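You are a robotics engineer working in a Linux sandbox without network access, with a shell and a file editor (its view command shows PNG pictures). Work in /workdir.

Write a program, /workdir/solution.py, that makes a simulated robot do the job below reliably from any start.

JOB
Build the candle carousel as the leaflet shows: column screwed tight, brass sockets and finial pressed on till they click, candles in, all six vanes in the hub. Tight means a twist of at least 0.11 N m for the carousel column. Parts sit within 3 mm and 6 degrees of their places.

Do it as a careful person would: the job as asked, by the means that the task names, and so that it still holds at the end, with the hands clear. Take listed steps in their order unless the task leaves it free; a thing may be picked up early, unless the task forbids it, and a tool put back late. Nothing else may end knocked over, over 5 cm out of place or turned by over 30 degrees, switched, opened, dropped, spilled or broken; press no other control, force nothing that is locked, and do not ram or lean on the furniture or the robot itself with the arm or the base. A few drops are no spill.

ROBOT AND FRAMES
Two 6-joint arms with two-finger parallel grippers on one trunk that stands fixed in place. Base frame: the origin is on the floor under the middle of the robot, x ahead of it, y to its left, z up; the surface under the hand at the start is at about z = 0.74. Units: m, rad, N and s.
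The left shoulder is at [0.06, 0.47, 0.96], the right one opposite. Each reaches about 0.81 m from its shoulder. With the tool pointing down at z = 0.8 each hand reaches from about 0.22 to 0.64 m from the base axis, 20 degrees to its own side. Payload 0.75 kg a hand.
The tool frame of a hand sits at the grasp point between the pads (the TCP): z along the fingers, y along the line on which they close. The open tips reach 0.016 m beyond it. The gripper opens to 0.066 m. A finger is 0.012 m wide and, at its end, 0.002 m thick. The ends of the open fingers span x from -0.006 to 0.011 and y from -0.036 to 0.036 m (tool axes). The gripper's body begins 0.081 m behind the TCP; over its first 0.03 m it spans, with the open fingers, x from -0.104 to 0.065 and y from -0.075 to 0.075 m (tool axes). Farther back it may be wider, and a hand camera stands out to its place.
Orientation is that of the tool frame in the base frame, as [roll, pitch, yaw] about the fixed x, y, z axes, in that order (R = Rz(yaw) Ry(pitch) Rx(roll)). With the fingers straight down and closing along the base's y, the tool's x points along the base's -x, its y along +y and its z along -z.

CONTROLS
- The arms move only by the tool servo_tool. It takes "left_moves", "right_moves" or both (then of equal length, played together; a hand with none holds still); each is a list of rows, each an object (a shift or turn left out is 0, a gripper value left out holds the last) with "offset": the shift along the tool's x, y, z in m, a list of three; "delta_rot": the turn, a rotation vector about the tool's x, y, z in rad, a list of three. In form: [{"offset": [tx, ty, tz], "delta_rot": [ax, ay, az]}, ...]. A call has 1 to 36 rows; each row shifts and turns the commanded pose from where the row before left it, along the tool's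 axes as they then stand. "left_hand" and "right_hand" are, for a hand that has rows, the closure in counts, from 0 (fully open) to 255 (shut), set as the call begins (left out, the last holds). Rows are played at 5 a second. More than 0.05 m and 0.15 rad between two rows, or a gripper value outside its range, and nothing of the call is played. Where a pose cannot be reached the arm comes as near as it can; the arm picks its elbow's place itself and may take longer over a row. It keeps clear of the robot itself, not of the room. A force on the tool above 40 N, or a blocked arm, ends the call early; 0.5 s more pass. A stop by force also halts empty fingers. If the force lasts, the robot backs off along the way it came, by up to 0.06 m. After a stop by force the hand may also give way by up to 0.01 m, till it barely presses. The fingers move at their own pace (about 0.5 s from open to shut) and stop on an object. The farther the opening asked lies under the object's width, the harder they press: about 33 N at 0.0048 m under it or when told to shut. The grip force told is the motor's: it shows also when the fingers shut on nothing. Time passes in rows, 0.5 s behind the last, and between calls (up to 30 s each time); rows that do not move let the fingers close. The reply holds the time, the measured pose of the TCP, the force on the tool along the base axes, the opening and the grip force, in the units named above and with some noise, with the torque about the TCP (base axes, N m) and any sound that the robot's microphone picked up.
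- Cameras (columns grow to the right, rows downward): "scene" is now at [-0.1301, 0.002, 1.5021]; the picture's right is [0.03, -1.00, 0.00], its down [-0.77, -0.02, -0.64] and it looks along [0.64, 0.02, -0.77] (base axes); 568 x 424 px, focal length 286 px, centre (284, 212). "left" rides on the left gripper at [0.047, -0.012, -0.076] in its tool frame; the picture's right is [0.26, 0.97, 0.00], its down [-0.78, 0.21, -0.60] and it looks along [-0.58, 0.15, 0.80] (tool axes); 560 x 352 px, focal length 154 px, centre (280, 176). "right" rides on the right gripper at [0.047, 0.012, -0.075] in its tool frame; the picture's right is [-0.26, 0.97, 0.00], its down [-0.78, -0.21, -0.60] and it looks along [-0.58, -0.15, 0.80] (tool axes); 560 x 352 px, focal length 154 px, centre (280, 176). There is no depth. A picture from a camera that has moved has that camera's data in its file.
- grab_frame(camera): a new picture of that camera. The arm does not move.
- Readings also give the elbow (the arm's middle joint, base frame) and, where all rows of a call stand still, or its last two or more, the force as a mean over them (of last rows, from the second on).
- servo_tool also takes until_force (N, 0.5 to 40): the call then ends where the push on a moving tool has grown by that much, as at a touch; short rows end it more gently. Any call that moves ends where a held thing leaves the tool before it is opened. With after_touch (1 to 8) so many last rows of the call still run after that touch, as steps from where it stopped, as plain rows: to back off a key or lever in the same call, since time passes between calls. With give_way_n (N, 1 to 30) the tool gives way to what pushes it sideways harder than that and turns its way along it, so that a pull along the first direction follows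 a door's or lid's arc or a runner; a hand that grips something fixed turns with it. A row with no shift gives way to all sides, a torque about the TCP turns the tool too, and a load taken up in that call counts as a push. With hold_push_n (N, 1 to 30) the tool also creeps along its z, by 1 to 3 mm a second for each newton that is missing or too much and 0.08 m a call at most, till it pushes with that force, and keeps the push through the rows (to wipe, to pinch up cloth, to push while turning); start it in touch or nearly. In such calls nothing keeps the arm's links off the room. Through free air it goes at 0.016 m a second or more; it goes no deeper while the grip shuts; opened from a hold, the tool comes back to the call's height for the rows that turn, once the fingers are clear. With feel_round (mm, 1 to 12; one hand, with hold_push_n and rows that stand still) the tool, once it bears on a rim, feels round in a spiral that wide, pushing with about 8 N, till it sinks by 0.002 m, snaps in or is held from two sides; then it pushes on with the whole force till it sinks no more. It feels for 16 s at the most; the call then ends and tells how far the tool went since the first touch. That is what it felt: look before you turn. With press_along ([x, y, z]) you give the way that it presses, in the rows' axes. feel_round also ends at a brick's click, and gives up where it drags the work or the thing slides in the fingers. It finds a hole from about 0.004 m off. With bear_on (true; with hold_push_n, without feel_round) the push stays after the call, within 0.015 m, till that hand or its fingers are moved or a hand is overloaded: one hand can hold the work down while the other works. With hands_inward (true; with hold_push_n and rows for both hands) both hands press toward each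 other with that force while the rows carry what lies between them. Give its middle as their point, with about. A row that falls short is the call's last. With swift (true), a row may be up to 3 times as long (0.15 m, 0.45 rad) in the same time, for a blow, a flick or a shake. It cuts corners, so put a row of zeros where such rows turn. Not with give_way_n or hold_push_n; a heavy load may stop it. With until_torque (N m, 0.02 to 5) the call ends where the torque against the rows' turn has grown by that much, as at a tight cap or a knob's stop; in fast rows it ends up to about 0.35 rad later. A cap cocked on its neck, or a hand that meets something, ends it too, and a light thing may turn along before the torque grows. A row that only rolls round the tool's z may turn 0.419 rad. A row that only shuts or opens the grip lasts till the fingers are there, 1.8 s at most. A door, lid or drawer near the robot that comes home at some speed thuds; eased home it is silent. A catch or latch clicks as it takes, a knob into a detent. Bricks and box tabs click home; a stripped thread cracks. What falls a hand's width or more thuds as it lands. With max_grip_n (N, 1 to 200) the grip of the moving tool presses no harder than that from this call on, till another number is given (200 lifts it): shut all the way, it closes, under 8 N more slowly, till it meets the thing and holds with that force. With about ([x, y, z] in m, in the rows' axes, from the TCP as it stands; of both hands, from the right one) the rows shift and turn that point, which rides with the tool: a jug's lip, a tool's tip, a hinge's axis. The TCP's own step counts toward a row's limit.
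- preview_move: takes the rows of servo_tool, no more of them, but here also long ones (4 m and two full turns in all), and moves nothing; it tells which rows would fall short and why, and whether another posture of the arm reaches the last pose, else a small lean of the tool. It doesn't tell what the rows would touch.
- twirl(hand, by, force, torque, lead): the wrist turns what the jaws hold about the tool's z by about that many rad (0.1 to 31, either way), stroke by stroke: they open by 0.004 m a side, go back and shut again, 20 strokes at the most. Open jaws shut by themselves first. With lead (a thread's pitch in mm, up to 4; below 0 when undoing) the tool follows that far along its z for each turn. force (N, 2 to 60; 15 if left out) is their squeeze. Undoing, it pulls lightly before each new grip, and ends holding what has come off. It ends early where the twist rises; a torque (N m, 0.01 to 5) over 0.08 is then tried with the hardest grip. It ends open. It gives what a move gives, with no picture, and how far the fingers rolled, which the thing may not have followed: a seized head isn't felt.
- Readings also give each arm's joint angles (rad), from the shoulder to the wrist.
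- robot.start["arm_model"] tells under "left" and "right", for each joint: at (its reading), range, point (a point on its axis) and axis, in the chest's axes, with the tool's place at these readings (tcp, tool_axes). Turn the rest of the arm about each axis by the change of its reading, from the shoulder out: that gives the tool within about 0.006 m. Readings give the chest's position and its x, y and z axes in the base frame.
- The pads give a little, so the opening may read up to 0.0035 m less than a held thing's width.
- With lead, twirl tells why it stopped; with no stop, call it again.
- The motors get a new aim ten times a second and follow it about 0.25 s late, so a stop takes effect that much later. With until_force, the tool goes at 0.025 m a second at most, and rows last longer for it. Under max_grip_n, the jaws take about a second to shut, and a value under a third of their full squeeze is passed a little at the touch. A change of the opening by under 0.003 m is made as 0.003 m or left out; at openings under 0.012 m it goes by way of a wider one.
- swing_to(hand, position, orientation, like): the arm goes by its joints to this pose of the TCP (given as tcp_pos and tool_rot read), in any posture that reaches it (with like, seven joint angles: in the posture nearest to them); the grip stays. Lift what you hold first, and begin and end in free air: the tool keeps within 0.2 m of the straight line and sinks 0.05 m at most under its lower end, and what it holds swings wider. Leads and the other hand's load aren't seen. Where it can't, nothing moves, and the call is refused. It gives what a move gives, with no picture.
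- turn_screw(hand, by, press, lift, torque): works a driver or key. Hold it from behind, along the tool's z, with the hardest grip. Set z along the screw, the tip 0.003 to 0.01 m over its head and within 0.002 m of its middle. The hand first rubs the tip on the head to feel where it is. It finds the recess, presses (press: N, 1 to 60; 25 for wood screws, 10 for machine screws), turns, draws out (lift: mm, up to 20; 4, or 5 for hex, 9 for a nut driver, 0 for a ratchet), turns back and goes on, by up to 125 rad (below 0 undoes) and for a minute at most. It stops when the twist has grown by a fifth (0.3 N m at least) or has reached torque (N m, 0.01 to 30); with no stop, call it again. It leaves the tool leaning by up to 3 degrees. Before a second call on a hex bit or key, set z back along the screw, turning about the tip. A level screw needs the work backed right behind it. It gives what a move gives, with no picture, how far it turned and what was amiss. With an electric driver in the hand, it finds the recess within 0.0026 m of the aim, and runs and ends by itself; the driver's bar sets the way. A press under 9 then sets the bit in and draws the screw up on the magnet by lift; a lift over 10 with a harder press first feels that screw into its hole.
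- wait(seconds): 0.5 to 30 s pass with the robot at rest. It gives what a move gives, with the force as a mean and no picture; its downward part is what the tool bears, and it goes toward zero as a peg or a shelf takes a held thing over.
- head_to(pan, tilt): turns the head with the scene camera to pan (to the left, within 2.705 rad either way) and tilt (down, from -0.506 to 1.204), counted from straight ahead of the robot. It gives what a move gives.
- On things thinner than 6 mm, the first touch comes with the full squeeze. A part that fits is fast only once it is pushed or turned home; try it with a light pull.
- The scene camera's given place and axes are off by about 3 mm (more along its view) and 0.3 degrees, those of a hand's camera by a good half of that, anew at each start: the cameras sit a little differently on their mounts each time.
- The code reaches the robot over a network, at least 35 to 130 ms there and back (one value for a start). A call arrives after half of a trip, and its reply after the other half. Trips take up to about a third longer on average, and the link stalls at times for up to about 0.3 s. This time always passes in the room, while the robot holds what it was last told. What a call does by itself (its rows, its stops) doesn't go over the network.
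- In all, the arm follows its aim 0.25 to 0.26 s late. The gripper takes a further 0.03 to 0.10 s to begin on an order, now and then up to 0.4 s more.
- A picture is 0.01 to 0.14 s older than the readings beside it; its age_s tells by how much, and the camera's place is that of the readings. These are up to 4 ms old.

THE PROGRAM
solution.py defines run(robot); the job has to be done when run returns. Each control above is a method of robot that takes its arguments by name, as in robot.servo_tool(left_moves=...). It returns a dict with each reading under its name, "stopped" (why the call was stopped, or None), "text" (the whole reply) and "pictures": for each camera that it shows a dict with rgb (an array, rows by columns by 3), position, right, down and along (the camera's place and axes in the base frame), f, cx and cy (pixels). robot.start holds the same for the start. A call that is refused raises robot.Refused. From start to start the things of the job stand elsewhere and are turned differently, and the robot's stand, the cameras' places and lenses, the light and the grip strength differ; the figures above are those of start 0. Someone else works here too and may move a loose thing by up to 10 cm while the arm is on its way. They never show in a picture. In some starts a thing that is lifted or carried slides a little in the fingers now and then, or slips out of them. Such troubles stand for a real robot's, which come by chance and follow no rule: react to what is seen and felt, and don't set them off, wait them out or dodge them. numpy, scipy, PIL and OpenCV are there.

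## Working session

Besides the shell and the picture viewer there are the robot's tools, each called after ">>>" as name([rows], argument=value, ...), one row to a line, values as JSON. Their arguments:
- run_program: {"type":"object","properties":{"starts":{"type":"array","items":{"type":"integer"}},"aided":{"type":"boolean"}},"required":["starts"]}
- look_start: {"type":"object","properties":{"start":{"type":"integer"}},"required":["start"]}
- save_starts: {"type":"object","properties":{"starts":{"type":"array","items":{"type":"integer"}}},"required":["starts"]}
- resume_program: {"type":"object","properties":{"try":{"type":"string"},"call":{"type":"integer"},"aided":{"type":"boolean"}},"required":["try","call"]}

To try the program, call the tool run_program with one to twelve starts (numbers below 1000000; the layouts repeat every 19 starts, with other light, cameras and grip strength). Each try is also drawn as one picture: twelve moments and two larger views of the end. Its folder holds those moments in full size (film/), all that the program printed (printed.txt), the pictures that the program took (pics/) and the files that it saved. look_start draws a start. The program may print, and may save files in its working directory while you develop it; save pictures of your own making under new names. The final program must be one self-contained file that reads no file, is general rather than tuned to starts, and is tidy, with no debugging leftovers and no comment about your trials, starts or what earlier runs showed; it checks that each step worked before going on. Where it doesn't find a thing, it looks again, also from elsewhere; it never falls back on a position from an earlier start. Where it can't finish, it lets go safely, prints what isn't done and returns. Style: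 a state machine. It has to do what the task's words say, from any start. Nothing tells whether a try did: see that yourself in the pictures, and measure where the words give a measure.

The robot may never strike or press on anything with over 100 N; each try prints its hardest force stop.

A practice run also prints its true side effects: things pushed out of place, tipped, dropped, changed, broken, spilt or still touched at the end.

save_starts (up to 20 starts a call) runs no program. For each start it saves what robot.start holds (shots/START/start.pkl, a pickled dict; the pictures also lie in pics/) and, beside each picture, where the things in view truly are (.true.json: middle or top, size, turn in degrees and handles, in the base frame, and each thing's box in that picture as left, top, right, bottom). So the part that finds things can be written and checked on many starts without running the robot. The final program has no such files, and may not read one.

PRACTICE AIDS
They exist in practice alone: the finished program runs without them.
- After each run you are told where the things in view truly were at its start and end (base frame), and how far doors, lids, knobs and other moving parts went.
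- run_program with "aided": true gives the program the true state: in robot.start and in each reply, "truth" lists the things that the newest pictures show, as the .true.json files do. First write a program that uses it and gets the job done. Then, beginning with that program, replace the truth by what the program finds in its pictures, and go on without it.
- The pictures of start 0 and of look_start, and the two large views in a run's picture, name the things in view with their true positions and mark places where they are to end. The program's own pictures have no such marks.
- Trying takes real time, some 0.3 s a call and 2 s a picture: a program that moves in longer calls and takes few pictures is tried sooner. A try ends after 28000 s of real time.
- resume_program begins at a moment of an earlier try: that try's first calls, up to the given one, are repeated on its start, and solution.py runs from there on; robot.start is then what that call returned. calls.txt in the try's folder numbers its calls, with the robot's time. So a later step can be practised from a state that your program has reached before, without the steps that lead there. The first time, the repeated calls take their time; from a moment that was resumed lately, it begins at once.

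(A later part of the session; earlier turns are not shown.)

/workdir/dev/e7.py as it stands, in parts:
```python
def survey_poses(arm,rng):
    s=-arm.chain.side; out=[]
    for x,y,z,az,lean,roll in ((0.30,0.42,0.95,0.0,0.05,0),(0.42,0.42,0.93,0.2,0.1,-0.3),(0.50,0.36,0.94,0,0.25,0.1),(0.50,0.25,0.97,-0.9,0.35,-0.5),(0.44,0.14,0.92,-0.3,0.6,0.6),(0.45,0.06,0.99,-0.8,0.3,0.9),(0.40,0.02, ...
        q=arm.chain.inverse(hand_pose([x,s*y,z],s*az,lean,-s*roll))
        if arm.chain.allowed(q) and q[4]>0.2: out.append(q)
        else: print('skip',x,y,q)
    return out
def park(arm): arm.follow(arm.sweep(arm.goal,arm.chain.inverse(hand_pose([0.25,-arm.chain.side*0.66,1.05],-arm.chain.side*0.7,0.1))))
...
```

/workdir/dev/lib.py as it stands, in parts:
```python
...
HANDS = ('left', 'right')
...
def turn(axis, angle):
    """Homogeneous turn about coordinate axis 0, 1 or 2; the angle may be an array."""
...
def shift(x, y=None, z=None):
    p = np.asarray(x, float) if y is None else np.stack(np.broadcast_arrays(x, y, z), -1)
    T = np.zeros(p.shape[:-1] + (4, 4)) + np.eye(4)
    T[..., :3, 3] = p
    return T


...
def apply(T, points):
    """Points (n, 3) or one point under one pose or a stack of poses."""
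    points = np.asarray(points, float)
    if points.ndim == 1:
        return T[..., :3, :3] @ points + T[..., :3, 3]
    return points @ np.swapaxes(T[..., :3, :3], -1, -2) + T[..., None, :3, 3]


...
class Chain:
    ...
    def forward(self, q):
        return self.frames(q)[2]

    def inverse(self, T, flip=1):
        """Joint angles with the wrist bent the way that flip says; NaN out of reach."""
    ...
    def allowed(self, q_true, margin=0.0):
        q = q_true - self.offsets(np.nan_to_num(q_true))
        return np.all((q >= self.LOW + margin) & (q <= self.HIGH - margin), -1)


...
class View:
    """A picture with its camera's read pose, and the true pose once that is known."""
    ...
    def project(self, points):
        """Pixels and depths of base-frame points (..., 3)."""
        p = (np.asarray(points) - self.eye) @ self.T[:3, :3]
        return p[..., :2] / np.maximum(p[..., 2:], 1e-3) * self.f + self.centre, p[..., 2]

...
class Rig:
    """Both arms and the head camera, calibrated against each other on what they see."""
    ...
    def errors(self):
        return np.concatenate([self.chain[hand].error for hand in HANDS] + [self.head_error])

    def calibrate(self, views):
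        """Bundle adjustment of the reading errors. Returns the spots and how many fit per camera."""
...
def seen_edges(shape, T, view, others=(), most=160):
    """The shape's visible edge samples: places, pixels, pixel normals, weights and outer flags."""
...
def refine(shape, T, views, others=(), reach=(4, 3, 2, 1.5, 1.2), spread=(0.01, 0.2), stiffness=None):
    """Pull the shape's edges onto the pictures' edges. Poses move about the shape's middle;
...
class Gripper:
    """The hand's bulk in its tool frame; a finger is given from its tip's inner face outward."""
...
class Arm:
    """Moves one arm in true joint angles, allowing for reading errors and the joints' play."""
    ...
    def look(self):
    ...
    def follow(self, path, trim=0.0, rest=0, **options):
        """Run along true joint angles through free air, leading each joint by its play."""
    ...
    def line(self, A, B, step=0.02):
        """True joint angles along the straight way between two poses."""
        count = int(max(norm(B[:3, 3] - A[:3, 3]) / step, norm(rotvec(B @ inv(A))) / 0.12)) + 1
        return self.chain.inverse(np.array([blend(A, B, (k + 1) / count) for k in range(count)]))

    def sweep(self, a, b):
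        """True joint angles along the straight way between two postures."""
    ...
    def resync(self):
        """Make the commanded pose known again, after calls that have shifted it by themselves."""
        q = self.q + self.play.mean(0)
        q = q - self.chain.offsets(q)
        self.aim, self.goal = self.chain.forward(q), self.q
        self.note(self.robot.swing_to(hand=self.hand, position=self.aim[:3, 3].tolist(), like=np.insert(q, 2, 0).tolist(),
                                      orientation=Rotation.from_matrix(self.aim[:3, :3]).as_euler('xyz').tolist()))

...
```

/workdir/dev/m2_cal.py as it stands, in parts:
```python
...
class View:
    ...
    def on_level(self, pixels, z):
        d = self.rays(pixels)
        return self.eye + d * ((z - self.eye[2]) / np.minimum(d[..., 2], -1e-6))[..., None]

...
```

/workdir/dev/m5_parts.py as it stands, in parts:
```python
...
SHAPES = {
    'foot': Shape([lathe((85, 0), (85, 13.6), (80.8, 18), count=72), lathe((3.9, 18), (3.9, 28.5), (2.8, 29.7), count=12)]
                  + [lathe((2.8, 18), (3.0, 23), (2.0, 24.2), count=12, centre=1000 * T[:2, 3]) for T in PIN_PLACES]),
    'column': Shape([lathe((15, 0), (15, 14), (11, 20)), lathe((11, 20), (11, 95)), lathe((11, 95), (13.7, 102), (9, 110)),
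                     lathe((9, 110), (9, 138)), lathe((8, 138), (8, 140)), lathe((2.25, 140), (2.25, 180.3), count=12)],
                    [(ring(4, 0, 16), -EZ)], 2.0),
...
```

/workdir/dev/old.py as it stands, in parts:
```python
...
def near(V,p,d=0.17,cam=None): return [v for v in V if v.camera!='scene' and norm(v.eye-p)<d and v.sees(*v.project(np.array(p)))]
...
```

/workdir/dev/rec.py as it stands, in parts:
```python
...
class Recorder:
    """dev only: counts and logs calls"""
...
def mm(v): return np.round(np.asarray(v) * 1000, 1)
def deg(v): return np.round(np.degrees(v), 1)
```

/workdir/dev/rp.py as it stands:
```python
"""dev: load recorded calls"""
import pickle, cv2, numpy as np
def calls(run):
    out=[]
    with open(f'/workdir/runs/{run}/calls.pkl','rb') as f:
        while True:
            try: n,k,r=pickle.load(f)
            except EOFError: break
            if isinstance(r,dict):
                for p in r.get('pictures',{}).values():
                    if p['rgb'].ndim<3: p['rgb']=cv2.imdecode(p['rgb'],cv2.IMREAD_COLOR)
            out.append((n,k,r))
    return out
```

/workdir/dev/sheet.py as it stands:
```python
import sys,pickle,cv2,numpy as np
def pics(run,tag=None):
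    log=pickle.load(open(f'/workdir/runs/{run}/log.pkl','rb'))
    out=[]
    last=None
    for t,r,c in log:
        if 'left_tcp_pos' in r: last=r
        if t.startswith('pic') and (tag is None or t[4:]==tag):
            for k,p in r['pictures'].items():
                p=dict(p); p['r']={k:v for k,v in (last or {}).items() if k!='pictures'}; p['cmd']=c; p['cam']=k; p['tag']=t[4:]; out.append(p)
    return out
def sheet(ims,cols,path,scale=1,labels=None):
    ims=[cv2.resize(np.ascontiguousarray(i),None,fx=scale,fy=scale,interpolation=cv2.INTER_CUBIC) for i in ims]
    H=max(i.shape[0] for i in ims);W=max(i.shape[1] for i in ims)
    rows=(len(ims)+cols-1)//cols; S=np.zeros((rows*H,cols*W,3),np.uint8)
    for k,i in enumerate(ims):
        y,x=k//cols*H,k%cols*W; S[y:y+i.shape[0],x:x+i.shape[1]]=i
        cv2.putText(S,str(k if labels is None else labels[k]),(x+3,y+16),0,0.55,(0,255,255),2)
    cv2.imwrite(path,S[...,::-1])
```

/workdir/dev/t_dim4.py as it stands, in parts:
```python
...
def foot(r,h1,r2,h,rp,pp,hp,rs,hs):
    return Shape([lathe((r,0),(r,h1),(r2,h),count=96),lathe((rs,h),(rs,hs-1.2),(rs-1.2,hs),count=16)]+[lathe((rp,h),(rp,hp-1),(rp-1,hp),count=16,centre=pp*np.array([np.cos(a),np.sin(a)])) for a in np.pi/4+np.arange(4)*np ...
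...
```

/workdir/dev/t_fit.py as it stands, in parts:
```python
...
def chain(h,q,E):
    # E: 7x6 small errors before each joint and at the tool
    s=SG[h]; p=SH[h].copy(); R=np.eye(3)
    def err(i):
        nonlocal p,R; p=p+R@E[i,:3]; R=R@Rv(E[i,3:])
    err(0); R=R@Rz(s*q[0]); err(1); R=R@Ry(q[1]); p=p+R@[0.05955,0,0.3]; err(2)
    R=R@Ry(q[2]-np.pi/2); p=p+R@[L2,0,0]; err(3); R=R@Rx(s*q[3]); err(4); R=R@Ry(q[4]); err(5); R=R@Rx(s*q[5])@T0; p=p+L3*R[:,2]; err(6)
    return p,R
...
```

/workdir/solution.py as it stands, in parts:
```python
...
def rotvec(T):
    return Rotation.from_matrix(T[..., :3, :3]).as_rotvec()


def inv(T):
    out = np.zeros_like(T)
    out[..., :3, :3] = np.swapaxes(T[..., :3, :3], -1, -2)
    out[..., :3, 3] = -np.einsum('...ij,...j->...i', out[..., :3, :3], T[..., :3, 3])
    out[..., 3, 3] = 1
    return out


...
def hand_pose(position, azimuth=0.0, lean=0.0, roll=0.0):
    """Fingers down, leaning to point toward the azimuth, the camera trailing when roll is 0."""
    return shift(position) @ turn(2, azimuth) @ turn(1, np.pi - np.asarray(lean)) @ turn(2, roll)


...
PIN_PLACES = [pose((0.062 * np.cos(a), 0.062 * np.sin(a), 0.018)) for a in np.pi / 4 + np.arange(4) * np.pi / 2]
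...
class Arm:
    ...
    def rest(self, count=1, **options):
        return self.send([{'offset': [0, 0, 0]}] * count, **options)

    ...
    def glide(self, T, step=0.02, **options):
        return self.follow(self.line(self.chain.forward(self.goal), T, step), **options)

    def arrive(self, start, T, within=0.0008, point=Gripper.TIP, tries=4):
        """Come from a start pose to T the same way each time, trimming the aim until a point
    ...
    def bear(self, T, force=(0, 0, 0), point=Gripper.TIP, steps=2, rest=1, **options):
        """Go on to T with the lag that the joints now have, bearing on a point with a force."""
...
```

View /workdir/v/a.png

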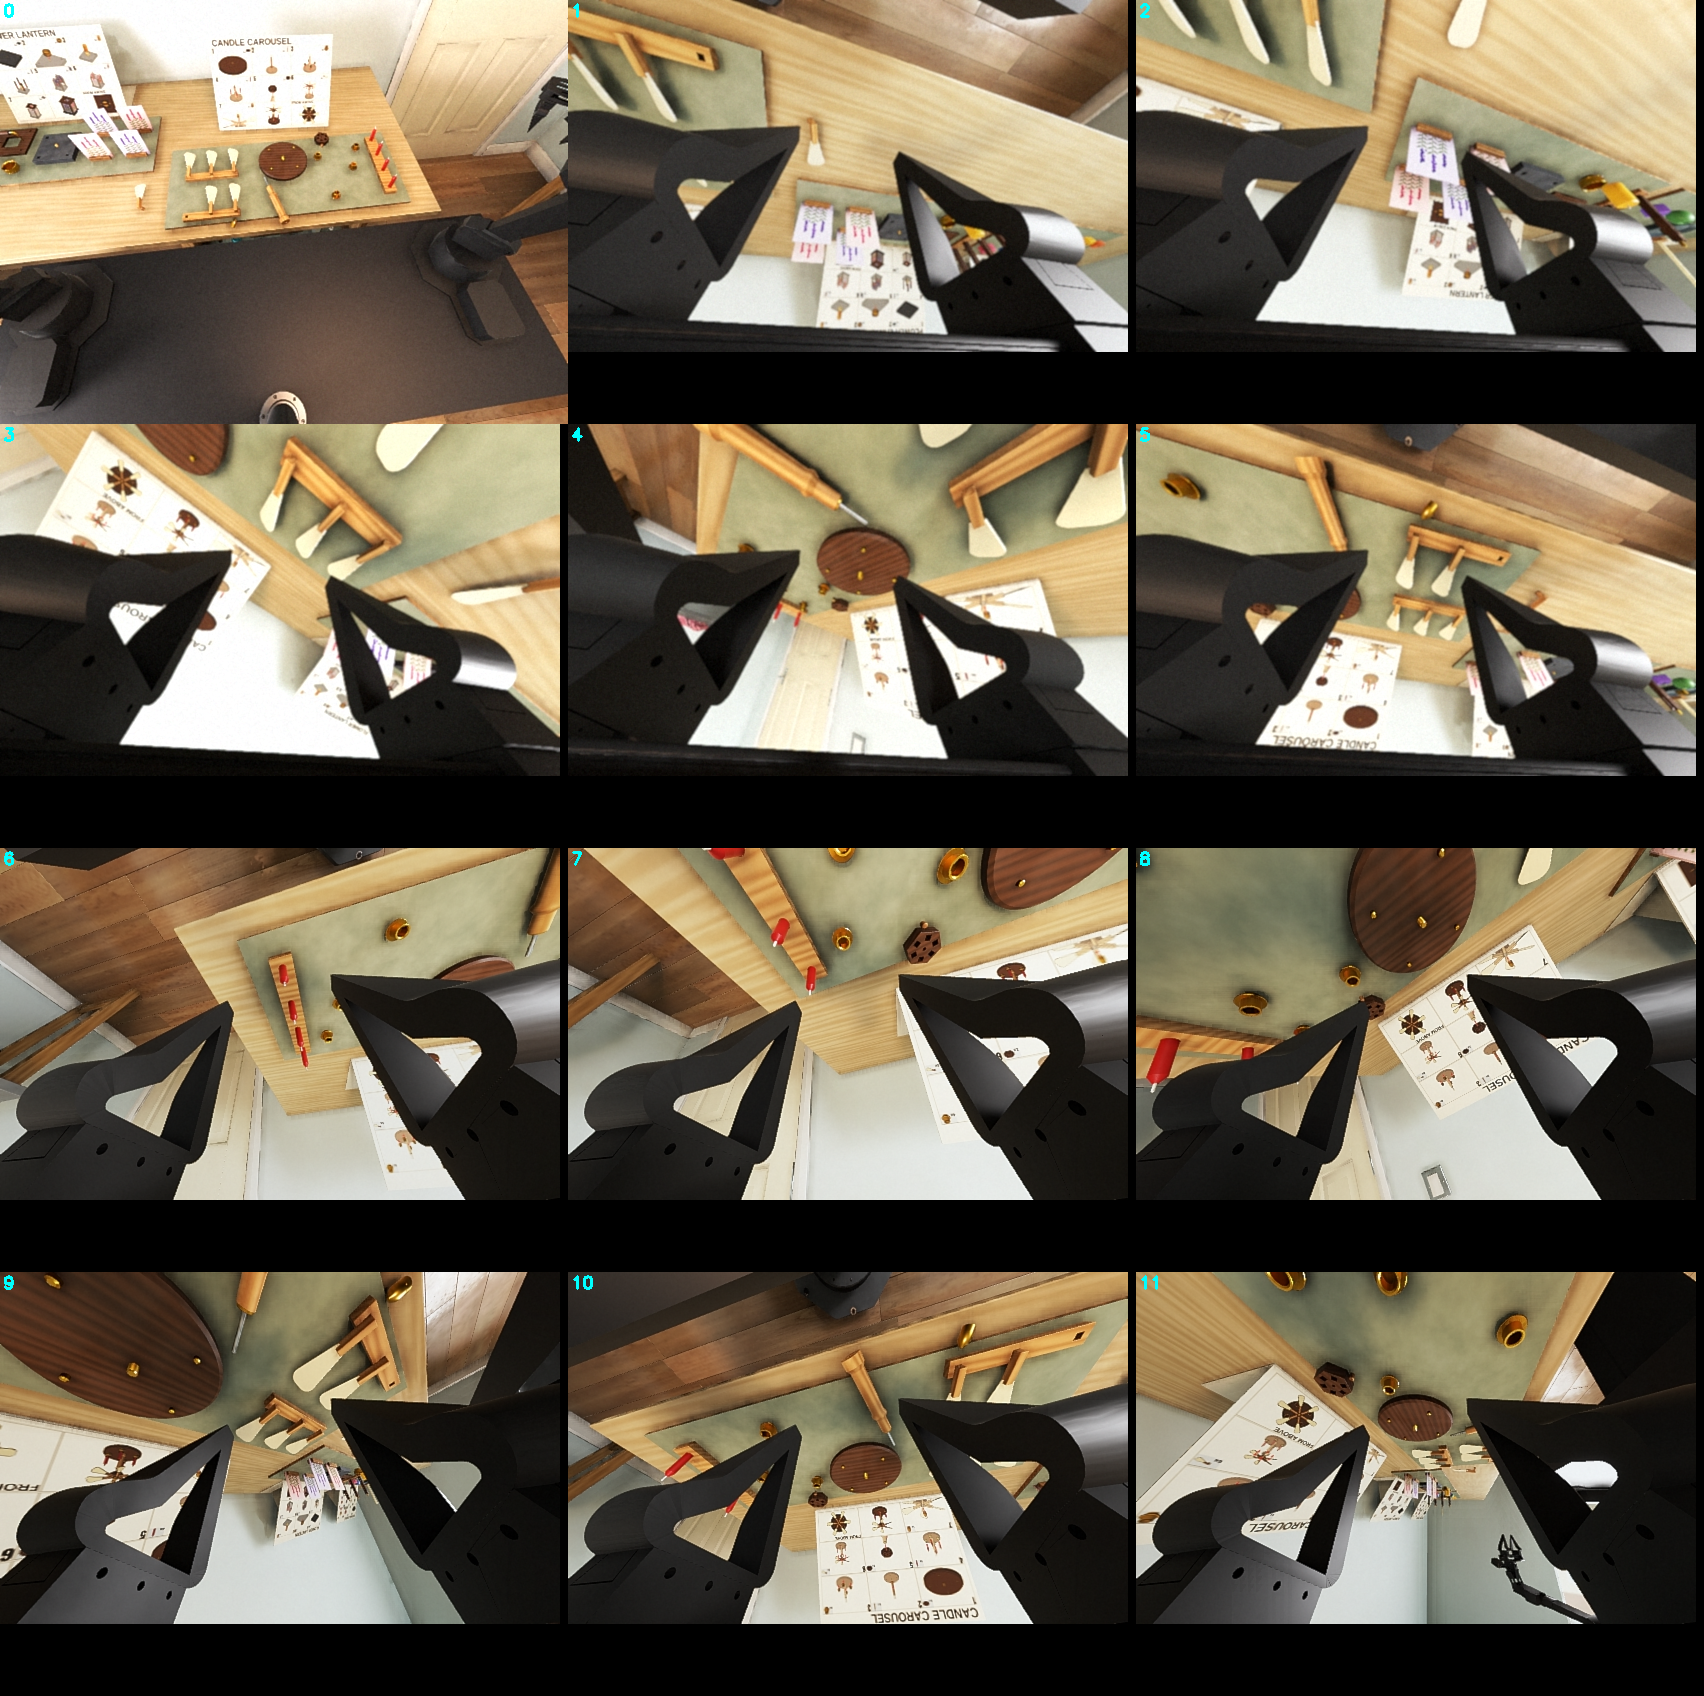

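```bash
cd /workdir/dev; rm -f ba_*.pkl cal_*.pkl; cat > mk.sh <<'E'
#!/bin/bash
# builds lib.py from the parts
cd /workdir/dev; cat m[0-9]_*.py > lib.py
E
chmod +x mk.sh; ./mk.sh
cat > dv.py <<'E'
"""dev helpers"""
import sys; sys.path.insert(0,'/workdir/dev')
from lib import *
import lib, pickle, time, os, json
from sheet import sheet
from rp import calls
exec(open('/workdir/dev/rec.py').read())
class State: pass
class Replay:
    class Refused(Exception): pass
    def __init__(s,run): s.C=calls(run); s.start=s.C[0][2]; s.n=0
    def __getattr__(s,name):
        def call(**k):
            s.n+=1; n,kk,r=s.C[s.n]; assert n==name,(n,name); return r
        return call
def save(S,path='state.pkl'):
    keep=[(a.robot,a.gripper,a.depths) for a in S.arms.values()]
    S.n=S.arms['left'].robot.n
    for a in S.arms.values(): a.robot=a.gripper=None; a.depths={}
    for v in S.V: v.cache={}
    pickle.dump(S,open(path,'wb')); print('saved',path,'at call',S.n)
    for a,k in zip(S.arms.values(),keep): a.robot,a.gripper,a.depths=k
def load(robot,path):
    S=pickle.load(open(path if path[0]=='/' else '/workdir/runs/'+path,'rb')); g=Gripper()
    if robot is not None: robot=Recorder(robot,S.n)
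    for a in S.arms.values(): a.robot,a.gripper=robot,g
    return robot,S
def draw(view,items,scale=3,centre=None,size=60):
    """overlay of (shape,T) on a crop"""
    c=view.project(apply(items[0][1],items[0][0].middle) if centre is None else centre)[0]
    M=np.array([[scale,0,scale*(size-c[0])],[0,scale,scale*(size-c[1])]],float)
    im=cv2.warpAffine(view.rgb,M,(int(2*size*scale),)*2,flags=cv2.INTER_CUBIC)
    for k,(sh,T) in enumerate(items):
        X,px,*_=seen_edges(sh,T,view,[o for j,o in enumerate(items) if j!=k],most=300)
        for p in px@M[:,:2].T+M[:,2]: cv2.circle(im,tuple(np.rint(p*16).astype(int)),10,[(0,255,255),(255,0,255),(0,255,0),(80,80,255)][k%4],-1,cv2.LINE_AA,4)
    return im
def ypr(T): return deg(Rotation.from_matrix(T[:3,:3]).as_euler('ZYX'))
def show(T): return f'{mm(T[:3,3])} ypr{ypr(T)}'
def truth(run,n=0):
    return json.load(open(f'/workdir/shots/{run}/pics/000_scene.true.json'))['things']
def travel(arm,T,height=0.93,**k):
    cur=arm.chain.forward(arm.goal); up=cur.copy(); up[2,3]=max(cur[2,3],height); over=T.copy(); over[2,3]=max(T[2,3],height)
    path=np.vstack([arm.line(cur,up),arm.sweep(arm.chain.inverse(up),arm.chain.inverse(over)),arm.line(over,T)])
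    assert np.all(arm.chain.allowed(path)),path
    return arm.follow(path,**k)
def azimuth(arm,p): d=np.asarray(p)-arm.chain.shoulder; return np.arctan2(d[1],d[0])
PAD=np.array([0.003,0,0.012])
FLAT=np.diag([.01**-2,.01**-2,.002**-2,.01**-2,.01**-2,.1**-2])
E
cat > mk6.py <<'E'
from dv import *
src=open('e7.py').read().split('def run')[0]; exec(src)
for run in sys.argv[1:]:
    robot=Replay(run); S=State(); rig=S.rig=Rig(robot.start); g=Gripper(); arms=S.arms={h:Arm(robot,h,rig,g) for h in HANDS}
    for a in arms.values(): a.resync(); park(a)
    V=S.V=[View('scene',robot.grab_frame(camera='scene')['pictures']['scene'])]; V[0].near[285:]=0
    for a in arms.values():
        for q in survey_poses(a,None):
            a.follow(a.sweep(a.goal,q),rest=2); V.append(a.look())
        park(a)
    S.X,n=rig.calibrate(V); print(n,rig.residual,rig.errors())
    save(S,f'/workdir/runs/{run}/state.pkl')
E
python3 mk6.py 010_start6 010_start0 010_start1 010_start4; tail -3 ../runs/010_start6/calls.txt
```

```text
{'left': 625, 'right': 832, 'scene': 133} 0.16321488960722313 [ 0.0183 -0.0034  0.0045 -0.0555 -0.012   0.0379 -0.0013  0.0001 -0.0014 -0.0011  0.0006  0.0004 -0.0001 -0.      0.0024 -0.0064  0.001  -0.0028  0.0222 -0.0062 -0.0227 -0.      0.0008
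  0.0018 -0.0008 -0.0012 -0.0012  0.0002 -0.0006  0.001  -0.0016 -0.0013  0.0031  0.0016  0.0014 -0.0039]
saved /workdir/runs/010_start6/state.pkl at call 55
{'left': 697, 'right': 487, 'scene': 120} 0.16105639650605025 [-0.0127 -0.0008 -0.0029  0.0565 -0.0239 -0.0395  0.0011 -0.0018 -0.001   0.0007 -0.0003 -0.0002 -0.0008  0.0028 -0.0033  0.0032  0.0023 -0.0017 -0.0299  0.0013  0.0052  0.      0.0013
  0.0012 -0.001  -0.0017 -0.0013 -0.0007  0.0004 -0.002   0.0017  0.0009  0.0004 -0.0015  0.0024  0.0107]
saved /workdir/runs/010_start0/state.pkl at call 55
{'left': 780, 'right': 776, 'scene': 155} 0.1596763497567239 [-0.0053  0.0029 -0.0033  0.0499 -0.0242 -0.0135  0.0016 -0.0019 -0.0014  0.0008 -0.0009 -0.0009  0.0004  0.0016 -0.0011  0.0148  0.0036  0.0055 -0.082   0.0081 -0.0402 -0.0006 -0.0017
 -0.0018  0.0021 -0.0002 -0.0004 -0.0018 -0.0017  0.0029  0.0028  0.0018 -0.0081 -0.0004  0.0017  0.008 ]
saved /workdir/runs/010_start1/state.pkl at call 55
{'left': 793, 'right': 494, 'scene': 98} 0.17217045753923588 [ 0.0042 -0.004   0.0057  0.0072 -0.0015 -0.0239 -0.     -0.0017 -0.001  -0.0023  0.0024  0.002  -0.0004  0.0007 -0.0013 -0.005  -0.0003  0.0054 -0.0093  0.0381 -0.0316  0.0003  0.
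  0.0007 -0.0001  0.0003 -0.0001 -0.0009  0.0024 -0.0019  0.0018  0.0017 -0.0008 -0.0026  0.0064  0.0044]
saved /workdir/runs/010_start4/state.pkl at call 55
53 79.8 s servo_tool
54 79.9 s grab_frame
55 83.1 s servo_tool
```

```bash
cd /workdir/dev; cat > t1.py <<'E'
from dv import *
_,S=load(None,'010_start6/state.pkl')
R=[v for v in S.V if v.camera=='right']; L=[v for v in S.V if v.camera=='left']
def best(name,Ts,V,**k):
    fits=[refine(SHAPES[name],T,V,reach=(6,4,3,2,1.5,1.2),**k) for T in Ts]
    return max(fits,key=lambda f:f.score)
for V,n in ((R,'R'),(L,'L'),(S.V,'all')):
    f=best('foot',[shift(.503,-.09,.751)],V,stiffness=FLAT); print(n,'foot',show(f.T),f.score,f.seen)
    for p in ((.335,-.241),(.444,-.325),(.504,-.213),(.525,-.33)):
        f=best('socket',[shift(*p,.751)],V,stiffness=FLAT); print(n,'socket',show(f.T),f.score,f.seen)
    f=best('hub',[shift(.587,-.244,.751)@turn(2,np.radians(42))],V,stiffness=FLAT); print(n,'hub',show(f.T),f.score,f.seen)
    f=best('candle',[shift(.343,-.42,.751)],V,stiffness=FLAT); print(n,'candle',show(f.T),f.score,f.seen)
v=S.V[0]
print(v.on_level(np.array([[354,147.],[234,222]]),.762))
E
python3 t1.py
```

```text
R foot [504.9 -88.9 751.7] ypr[-0.   0.3 -0.4] 0.6953521652027175 786.2239892426595
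R socket [ 336.9 -239.9  751.4] ypr[ 0.9 -0.1 -0. ] 0.7113631354995653 428.5876369316502
R socket [ 445.6 -323.8  751.4] ypr[ 0.5 -0.1 -0.2] 0.6876066085226571 362.4893828368929
R socket [ 505.7 -211.7  751.1] ypr[ 0.6 -0.3  0.1] 0.6788395692738043 512.4686154855958
R socket [ 527.4 -330.6  751.1] ypr[ 0.2 -0.   0. ] 0.0737890583321211 321.7969103811272
R hub [ 589.  -243.   751.3] ypr[42.2  0.1 -0.1] 0.7387746500231073 719.9335507822433
R candle [ 345.1 -418.8  751.4] ypr[-3.7  0.   0. ] 0.6636324250404985 304.4229690565953
L foot [504.5 -89.4 751.3] ypr[-0.2  0.3  0.5] 0.5984113272213945 458.65775410500464
L socket [ 336.5 -241.2  750.5] ypr[ 0.1  0.  -0.1] 0.5205448973616686 154.94913269406788
L socket [ 442.9 -325.3  749.4] ypr[ 0.  0. -0.] 0.2537705709898433 129.1425699736952
L socket [ 505.7 -212.7  750.2] ypr[ 0.1  0.  -0. ] 0.4126983410527108 174.03269205051618
L socket [ 527.6 -335.3  752.7] ypr[-0.1  0.  -0. ] 0.22139933108673127 147.13025988808363
L hub [ 588.2 -243.   751.6] ypr[40.4 -0.1  0.2] 0.5010431423163288 231.40035474797838
L candle [ 344.3 -417.1  751.1] ypr[ 0.1 -0.   0. ] 0.5840599797400561 82.77312995003639
all foot [504.7 -89.  751.8] ypr[ 0.   0.5 -0.1] 0.6475189885053901 1325.0951025556722
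all socket [ 336.9 -240.   751.4] ypr[ 0.2 -0.2 -0.1] 0.6457075802945464 607.4219624637298
all socket [ 445.6 -323.8  751.3] ypr[ 0.5 -0.1 -0.2] 0.5640262265970346 515.8469931512011
all socket [ 505.6 -211.7  751.1] ypr[ 0.6 -0.3  0.1] 0.6057103205308157 707.6892333270515
all socket [ 526.7 -331.   753.3] ypr[-0.2 -0.   0. ] 0.109988011606788 495.18407497674787
all hub [ 588.8 -243.   751.4] ypr[42.2  0.1 -0. ] 0.6722888391293422 996.3213724191921
all candle [ 345.1 -418.8  751.3] ypr[-4.3  0.1  0. ] 0.6359589824664068 423.9981022603899
[[ 0.5323 -0.3529  0.762 ]
 [ 0.2773  0.0875  0.762 ]]
```

```bash
cd /workdir/dev; cat >> dv.py <<'E'
def pick(S,arm,name,T,G,width,squeeze=None,back=0.03,tag=''):
    """T part pose, G grasp pose in the part's frame"""
    sh=SHAPES[name]; W=T@G
    travel(arm,W@shift(0,0,-0.06),rest=2,opening=min(0.066,width+0.03)); v1=arm.look()
    arm.glide(W@shift(0,0,-0.03),rest=2); v2=arm.look()
    f=refine(sh,T,[v1,v2]+[v for v in S.V if v.camera==arm.hand],stiffness=FLAT if name in('socket','candle','hub') else None); print('refit',show(f.T),f.score); T2=f.T
    if name in('socket','candle'): T2=shift(T2[:3,3]-T[:3,3])@T
    W=T2@G
    print('miss',mm(arm.arrive(W@shift(0,0,-back),W,0.001)))
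    v3=arm.look()
    arm.rest(5,opening=0,**({'max_grip_n':squeeze} if squeeze else {})); print('width',arm.opening,arm.reply[arm.hand+'_grip_force'])
    H=inv(arm.T)@T2
    arm.glide(shift(0,0,0.04)@W,rest=2); v4=arm.look()
    f=refine(sh,arm.T@H,[v4],spread=(0.002,0.05)); print('held',show(H),'->',show(inv(arm.T)@f.T),f.score)
    ims=[draw(v1,[(sh,T2)]),draw(v2,[(sh,T2)]),draw(v3,[(sh,T2)]),draw(v4,[(sh,f.T)])]
    sheet(ims,4,f'pick{tag}.png')
    return H,inv(arm.T)@f.T
def status(arm,H,goal,tag=''):
    P=arm.T@H; print(tag,'n',arm.robot.n,'off',mm(P[:3,3]-goal[:3,3]),'tilt',deg(rotvec(P@inv(goal))),'F',arm.force,'w',arm.opening)
E
cat > p1.py <<'E'
from dv import *
def run(robot):
    robot,S=load(robot,'010_start6/state.pkl'); arm=S.arms['right']
    S.foot=shift(.5049,-.0889,.7514); T=shift(.3369,-.2399,.7514); goal=S.foot@PIN_PLACES[2]
    print(show(goal)); az=azimuth(arm,goal[:3,3])
    G=hand_pose([0,0,0.017],az,0.3)@shift(-PAD)
    H0,H=pick(S,arm,'socket',T,G,0.02)
    W=goal@G; V=[]
    travel(arm,shift(0,0,0.04)@W,rest=2); V.append(arm.look())
    arm.glide(shift(0,0,0.02)@W,rest=2); V.append(arm.look())
    f=refine(SHAPES['foot'],S.foot,V+[v for v in S.V if v.camera=='right'],stiffness=FLAT); print('foot',show(f.T),f.score); S.foot=f.T; goal=S.foot@PIN_PLACES[2]
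    W=goal@inv(H0)
    print('miss',mm(arm.arrive(shift(0,0,0.03)@W,shift(0,0,0.009)@W,0.0005,H0[:3,3])))
    V.append(arm.look()); status(arm,H0,goal)
    sheet([draw(v,[(SHAPES['socket'],arm.T@H0),(SHAPES['foot'],S.foot)],4,goal[:3,3],50) for v in V],3,'hover.png')
    S.H=H0; S.W=W; S.goal=goal; save(S,'hover.pkl')
    for z in (0.006,0.003,0.0,-0.003):
        arm.bear(shift(0,0,z)@W,point=H0[:3,3],rest=3); status(arm,H0,goal,z)
    V=[arm.look()]
    for F in (5,10,15,20,25,30):
        arm.bear(W,(0,0,-F),point=H0[:3,3],rest=3); status(arm,H0,goal,F)
    V.append(arm.look())
    arm.bear(W,rest=1); arm.rest(3,opening=0.04); arm.glide(shift(0,0,0.03)@W,rest=2); V.append(arm.look())
    f=refine(SHAPES['socket'],goal,V[-1:]); print('end',show(inv(goal)@f.T),f.score)
    sheet([draw(v,[(SHAPES['socket'],goal),(SHAPES['foot'],S.foot)],4,goal[:3,3],50) for v in V],3,'end.png')
    save(S)
E
cat > go.sh <<'E'
#!/bin/bash
cd /workdir/dev; ./mk.sh; cp $1.py /workdir/solution.py; sed -i "1i import sys; sys.path.insert(0,'/workdir/dev')" /workdir/solution.py
E
chmod +x go.sh; ./go.sh p1
```

```text
(no output)
```

>>> resume_program(try="010_start6", call=55)

```text
start 6: the program ran to its end; ended at 133 s after 35 calls; force stops 0; side effects: none; picture: runs/011_start6/film.png
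truly, at the start (base frame, m): carousel foot middle [0.503, -0.09, 0.766], turned -90.0 degrees; chime candle middle [0.343, -0.42, 0.79], turned -90.0 degrees; chime candle middle [0.413, -0.42, 0.79], turned -90.0 degrees; chime candle middle [0.483, -0.42, 0.79], turned -90.0 degrees; chime candle middle [0.553, -0.42, 0.79], turned -90.0 degrees; fan hub middle [0.587, -0.244, 0.761], turned 42.0 degrees; fan vane middle [0.42, 0.387, 0.746], turned 9.0 degrees; fan vane middle [0.363, 0.155, 0.764], turned 0.0 degrees; fan vane middle [0.363, 0.08, 0.764], turned 0.0 degrees; fan vane middle [0.518, 0.23, 0.764], turned 0.0 degrees; fan vane middle [0.518, 0.155, 0.764], turned 0.0 degrees; fan vane middle [0.518, 0.08, 0.764], turned 0.0 degrees; carousel column middle [0.346, -0.043, 0.764], turned 117.0 degrees; candle socket middle [0.335, -0.241, 0.763], turned -124.0 degrees; candle socket middle [0.444, -0.325, 0.763], turned 83.0 degrees; candle socket middle [0.504, -0.213, 0.763], turned -119.0 degrees
truly, at the end (base frame, m): carousel foot middle [0.503, -0.089, 0.766], turned -91.0 degrees; chime candle middle [0.343, -0.42, 0.79], turned -90.0 degrees; chime candle middle [0.413, -0.42, 0.79], turned -90.0 degrees; chime candle middle [0.483, -0.42, 0.79], turned -90.0 degrees; chime candle middle [0.553, -0.42, 0.79], turned -90.0 degrees; fan hub middle [0.587, -0.244, 0.761], turned 42.0 degrees; fan vane middle [0.42, 0.387, 0.746], turned 9.0 degrees; fan vane middle [0.363, 0.155, 0.764], turned 0.0 degrees; fan vane middle [0.363, 0.08, 0.764], turned 0.0 degrees; fan vane middle [0.518, 0.23, 0.764], turned 0.0 degrees; fan vane middle [0.518, 0.155, 0.764], turned 0.0 degrees; fan vane middle [0.518, 0.08, 0.764], turned 0.0 degrees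; carousel column middle [0.346, -0.043, 0.764], turned 117.0 degrees; candle socket middle [0.458, -0.133, 0.782], turned -124.0 degrees; candle socket middle [0.444, -0.325, 0.763], turned 83.0 degrees; candle socket middle [0.504, -0.213, 0.763], turned -119.0 degrees
[ 461.1 -132.7  769.4] ypr[0. 0. 0.]
refit [ 336.9 -240.   751.2] ypr[ 0.6 -0.4 -0.1] 0.7077161692068309
miss [ 0.6  0.1 -0.4]
width 0.0182 32.8
held [ 9.8 -1.3 27.5] ypr[-138.4  -13.1  168.3] -> [ 8.  -0.5 29.5] ypr[-138.4  -12.3  168. ] 0.683720863861662
foot [504.9 -88.9 751.7] ypr[-0.1  0.3 -0.4] 0.6847849356743871
miss [-0.2  0.   0.6]
 n 74 off [-0.2  0.   9.6] tilt [ 0.2 -0.1 -0.1] F [0.3 1.6 2.3] w 0.0182
saved hover.pkl at call 74
0.006 n 75 off [-0.6 -0.8  4.6] tilt [-0.3 -0.   0.4] F [-1.67 -1.92  2.97] w 0.0182
0.003 n 76 off [-0.5 -0.6  4. ] tilt [-0.3 -0.1  0.4] F [-3.75 -4.31  6.72] w 0.0182
0.0 n 77 off [-0.1 -0.3  3.6] tilt [-0.2 -0.2  0.4] F [-4.33 -4.46  9.91] w 0.0182
-0.003 n 78 off [0.4 0.2 3.1] tilt [ 0.  -0.3  0.4] F [-5.51 -5.22 11.93] w 0.0182
5 n 80 off [0.5 0.3 2.9] tilt [ 0.  -0.3  0.5] F [-3.68 -3.52 13.18] w 0.0182
10 n 81 off [0.5 0.4 1.9] tilt [ 0.  -0.3  0.5] F [-2.72 -2.96 15.14] w 0.0182
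15 n 82 off [0.6 0.4 1.6] tilt [ 0.  -0.3  0.5] F [ 1.29  1.05 18.47] w 0.0182
20 n 83 off [ 0.4 -0.1  1.2] tilt [ 0.1 -0.2  0.5] F [ 3.    1.38 20.17] w 0.0182
   [84 servo_tool t=125.8] heard: snap
25 n 84 off [-0.6 -0.7 -1.8] tilt [-0.1  0.   0.5] F [ 5.45  4.69 20.89] w 0.0182
30 n 85 off [-0.5 -0.8 -2.1] tilt [-0.1 -0.1  0.2] F [ 6.66  5.14 29.8 ] w 0.0182
end [ 0.5  1.4 -1. ] ypr[-0.  -3.8  1.7] 0.6690819224327932
saved state.pkl at call 90
```

```bash
cd /workdir; python3 - <<'E'
import cv2,numpy as np
ims=[cv2.imread(f'runs/011_start6/{n}.png') for n in ('pick','hover','end')]
W=max(i.shape[1] for i in ims)
cv2.imwrite('v/a.png',np.vstack([np.pad(i,((0,0),(0,W-i.shape[1]),(0,0))) for i in ims]))
E
```

```text
(no output)
```

View /workdir/v/a.png

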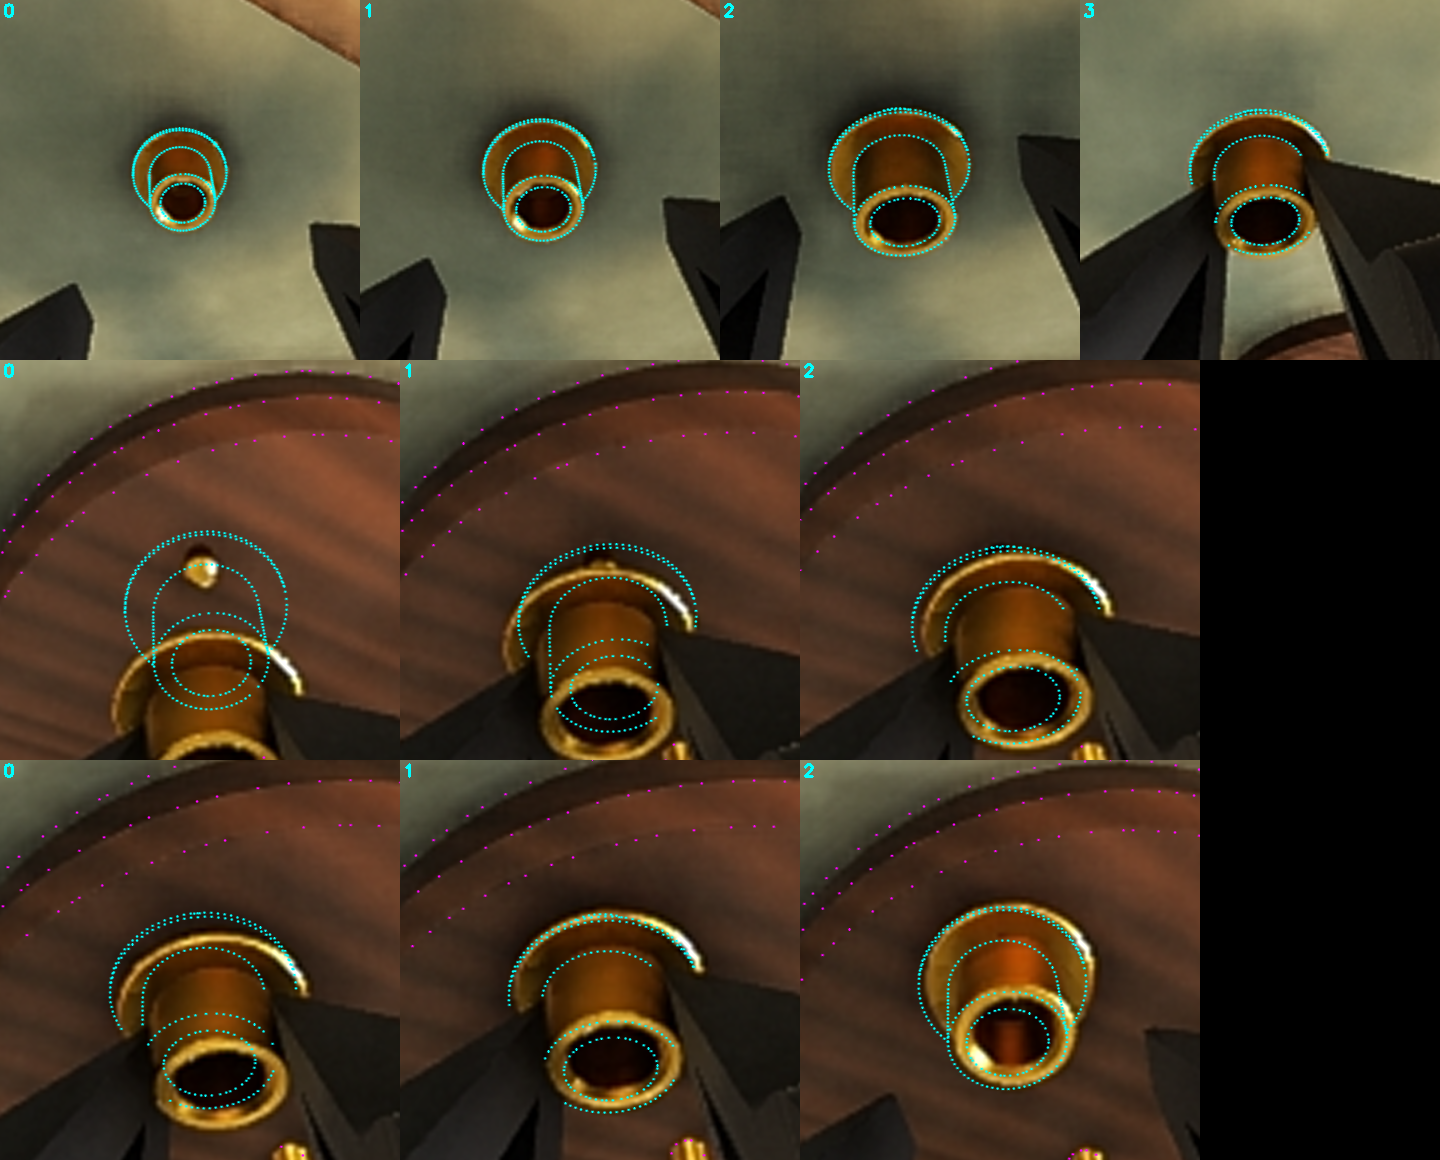

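```bash
cd /workdir/dev; cat > t2.py <<'E'
from dv import *
_,S=load(None,'010_start6/state.pkl')
R=[v for v in S.V if v.camera=='right']
sh=SHAPES['column']
T=shift(.348,-.042,.765)@turn(2,np.radians(27))@turn(1,np.radians(88))@shift(0,0,-.09)
f=refine(sh,T,S.V,reach=(6,4,3,2,1.5,1.2)); print(show(f.T),f.T[:3,2],f.score)
f=refine(sh,f.T,R); print(show(f.T),f.T[:3,2],f.score); T=f.T
arm=S.arms['right']
az=np.arctan2(T[1,2],T[0,2])
for lean in (-0.8,-0.5,0,0.5,0.8):
  for roll in (0,np.pi):
    W=hand_pose(apply(T,[0,0,0.075]),az,lean,roll)@shift(-PAD); q=arm.chain.inverse(W)
    G=inv(T)@W; ok=[]
    for a in np.radians(np.arange(-180,180,30)):
        q2=arm.chain.inverse(shift(.505,-.089,.769)@turn(2,a)@G)
        if arm.chain.allowed(q2) and q2[4]>0.2: ok.append(int(np.degrees(a)))
    print(lean,roll,q,arm.chain.allowed(q),ok)
E
python3 t2.py
```

```text
[263.8 -75.6 760.8] ypr[62.3 87.4 40.8] [0.9304 0.3649 0.034 ] 0.2966271292313256
[262.6 -71.5 758.8] ypr[64.8 86.4 46. ] [0.9461 0.3209 0.0441] 0.3683160808717935
-0.8 0 [0.8444    nan    nan    nan    nan    nan] False [-29, 0, 29, 59, 90, 119]
-0.8 3.141592653589793 [0.8476    nan    nan    nan    nan    nan] False [-29, 0, 29, 59, 90, 119]
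-0.5 0 [0.8863 1.1641 0.6676 0.2609 1.7379 0.5467] True [-29, 0, 29, 59, 90, 119]
-0.5 3.141592653589793 [ 0.891   1.1296  0.7276  0.2619  1.7119 -2.5971] True [-29, 0, 29, 59, 90, 119]
0 0 [ 0.9927  0.7716  1.3598 -0.      1.0102  0.6656] True [0, 59, 90]
0 3.141592653589793 [ 1.0001  0.7576  1.3877 -0.      0.9963 -2.4686] True [0, 29, 59, 90]
0.5 0 [ 1.1396  0.6283  1.7571 -0.7653  0.5264  1.4404] True [59]
0.5 3.141592653589793 [ 1.1485  0.6272  1.7735 -0.7849  0.5198 -1.671 ] True [29, 59]
0.8 0 [ 1.2329  0.6567  1.8957 -1.5367  0.6003  2.2561] True []
0.8 3.141592653589793 [ 1.2413  0.6639  1.9045 -1.5532  0.6045 -0.8571] True []
```

```bash
cd /workdir/dev; cat > t2.py <<'E'
from dv import *
_,S=load(None,'010_start6/state.pkl')
R=[v for v in S.V if v.camera=='right']
sh=SHAPES['column']
fits=[]
for a in (21,24,27,30):
  for dy in (-.004,0,.004):
    T=shift(.348,-.042+dy,.765)@turn(2,np.radians(a))@turn(1,np.radians(88))@shift(0,0,-.09)
    f=refine(sh,T,S.V,reach=(6,4,3,2,1.5,1.2)); fits.append(f); print(a,dy,show(f.T),f.T[:3,2],f.score)
T=max(fits,key=lambda f:f.score).T
V=sorted(S.V,key=lambda v:-len(seen_edges(sh,T,v)[0]))[:6]
sheet([draw(v,[(sh,T)],2.5,size=100) for v in V],3,'/workdir/v/a.png')
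E
python3 t2.py
```

```text
21 -0.004 [261.4 -68.8 757.1] ypr[ -7.2  86.  -24.1] [0.9547 0.2906 0.0643] 0.4970113519980185
21 0 [260.5 -66.6 760.8] ypr[-42.6  85.9 -58.4] [0.9609 0.2744 0.0374] 0.5803673273440451
21 0.004 [260.5 -66.7 760.9] ypr[-38.7  86.1 -54.7] [0.9602 0.2765 0.0396] 0.5671094845652073
24 -0.004 [263.  -74.  759.8] ypr[-29.8  86.3 -49.2] [0.9423 0.3322 0.0422] 0.3523615324522373
24 0 [262.5 -72.2 759.2] ypr[-38.9  84.8 -57.8] [0.9444 0.3252 0.0482] 0.3475946976086916
24 0.004 [261.5 -68.8 762.2] ypr[98.2 80.4 79.7] [0.9484 0.3156 0.0297] 0.3443064424905614
27 -0.004 [264.7 -78.2 760.4] ypr[32.9 88.1 11.1] [0.9279 0.3714 0.0324] 0.29705076614037457
27 0 [263.8 -75.6 760.8] ypr[62.3 87.4 40.8] [0.9304 0.3649 0.034 ] 0.2966271292313256
27 0.004 [264.2 -75.1 761.1] ypr[-29.8  86.8 -52.6] [0.9209 0.3883 0.0341] 0.24230916556861024
30 -0.004 [267.9 -86.4 761.5] ypr[-32.1  87.  -58.8] [0.8934 0.4484 0.0276] 0.20058646266333974
30 0 [266.4 -81.7 760.6] ypr[ -5.5  87.5 -31.2] [0.8998 0.4347 0.038 ] 0.21991007957751202
30 0.004 [265.9 -77.6 761.1] ypr[57.9 87.1 32.7] [0.9045 0.4244 0.042 ] 0.2107935511471293
```

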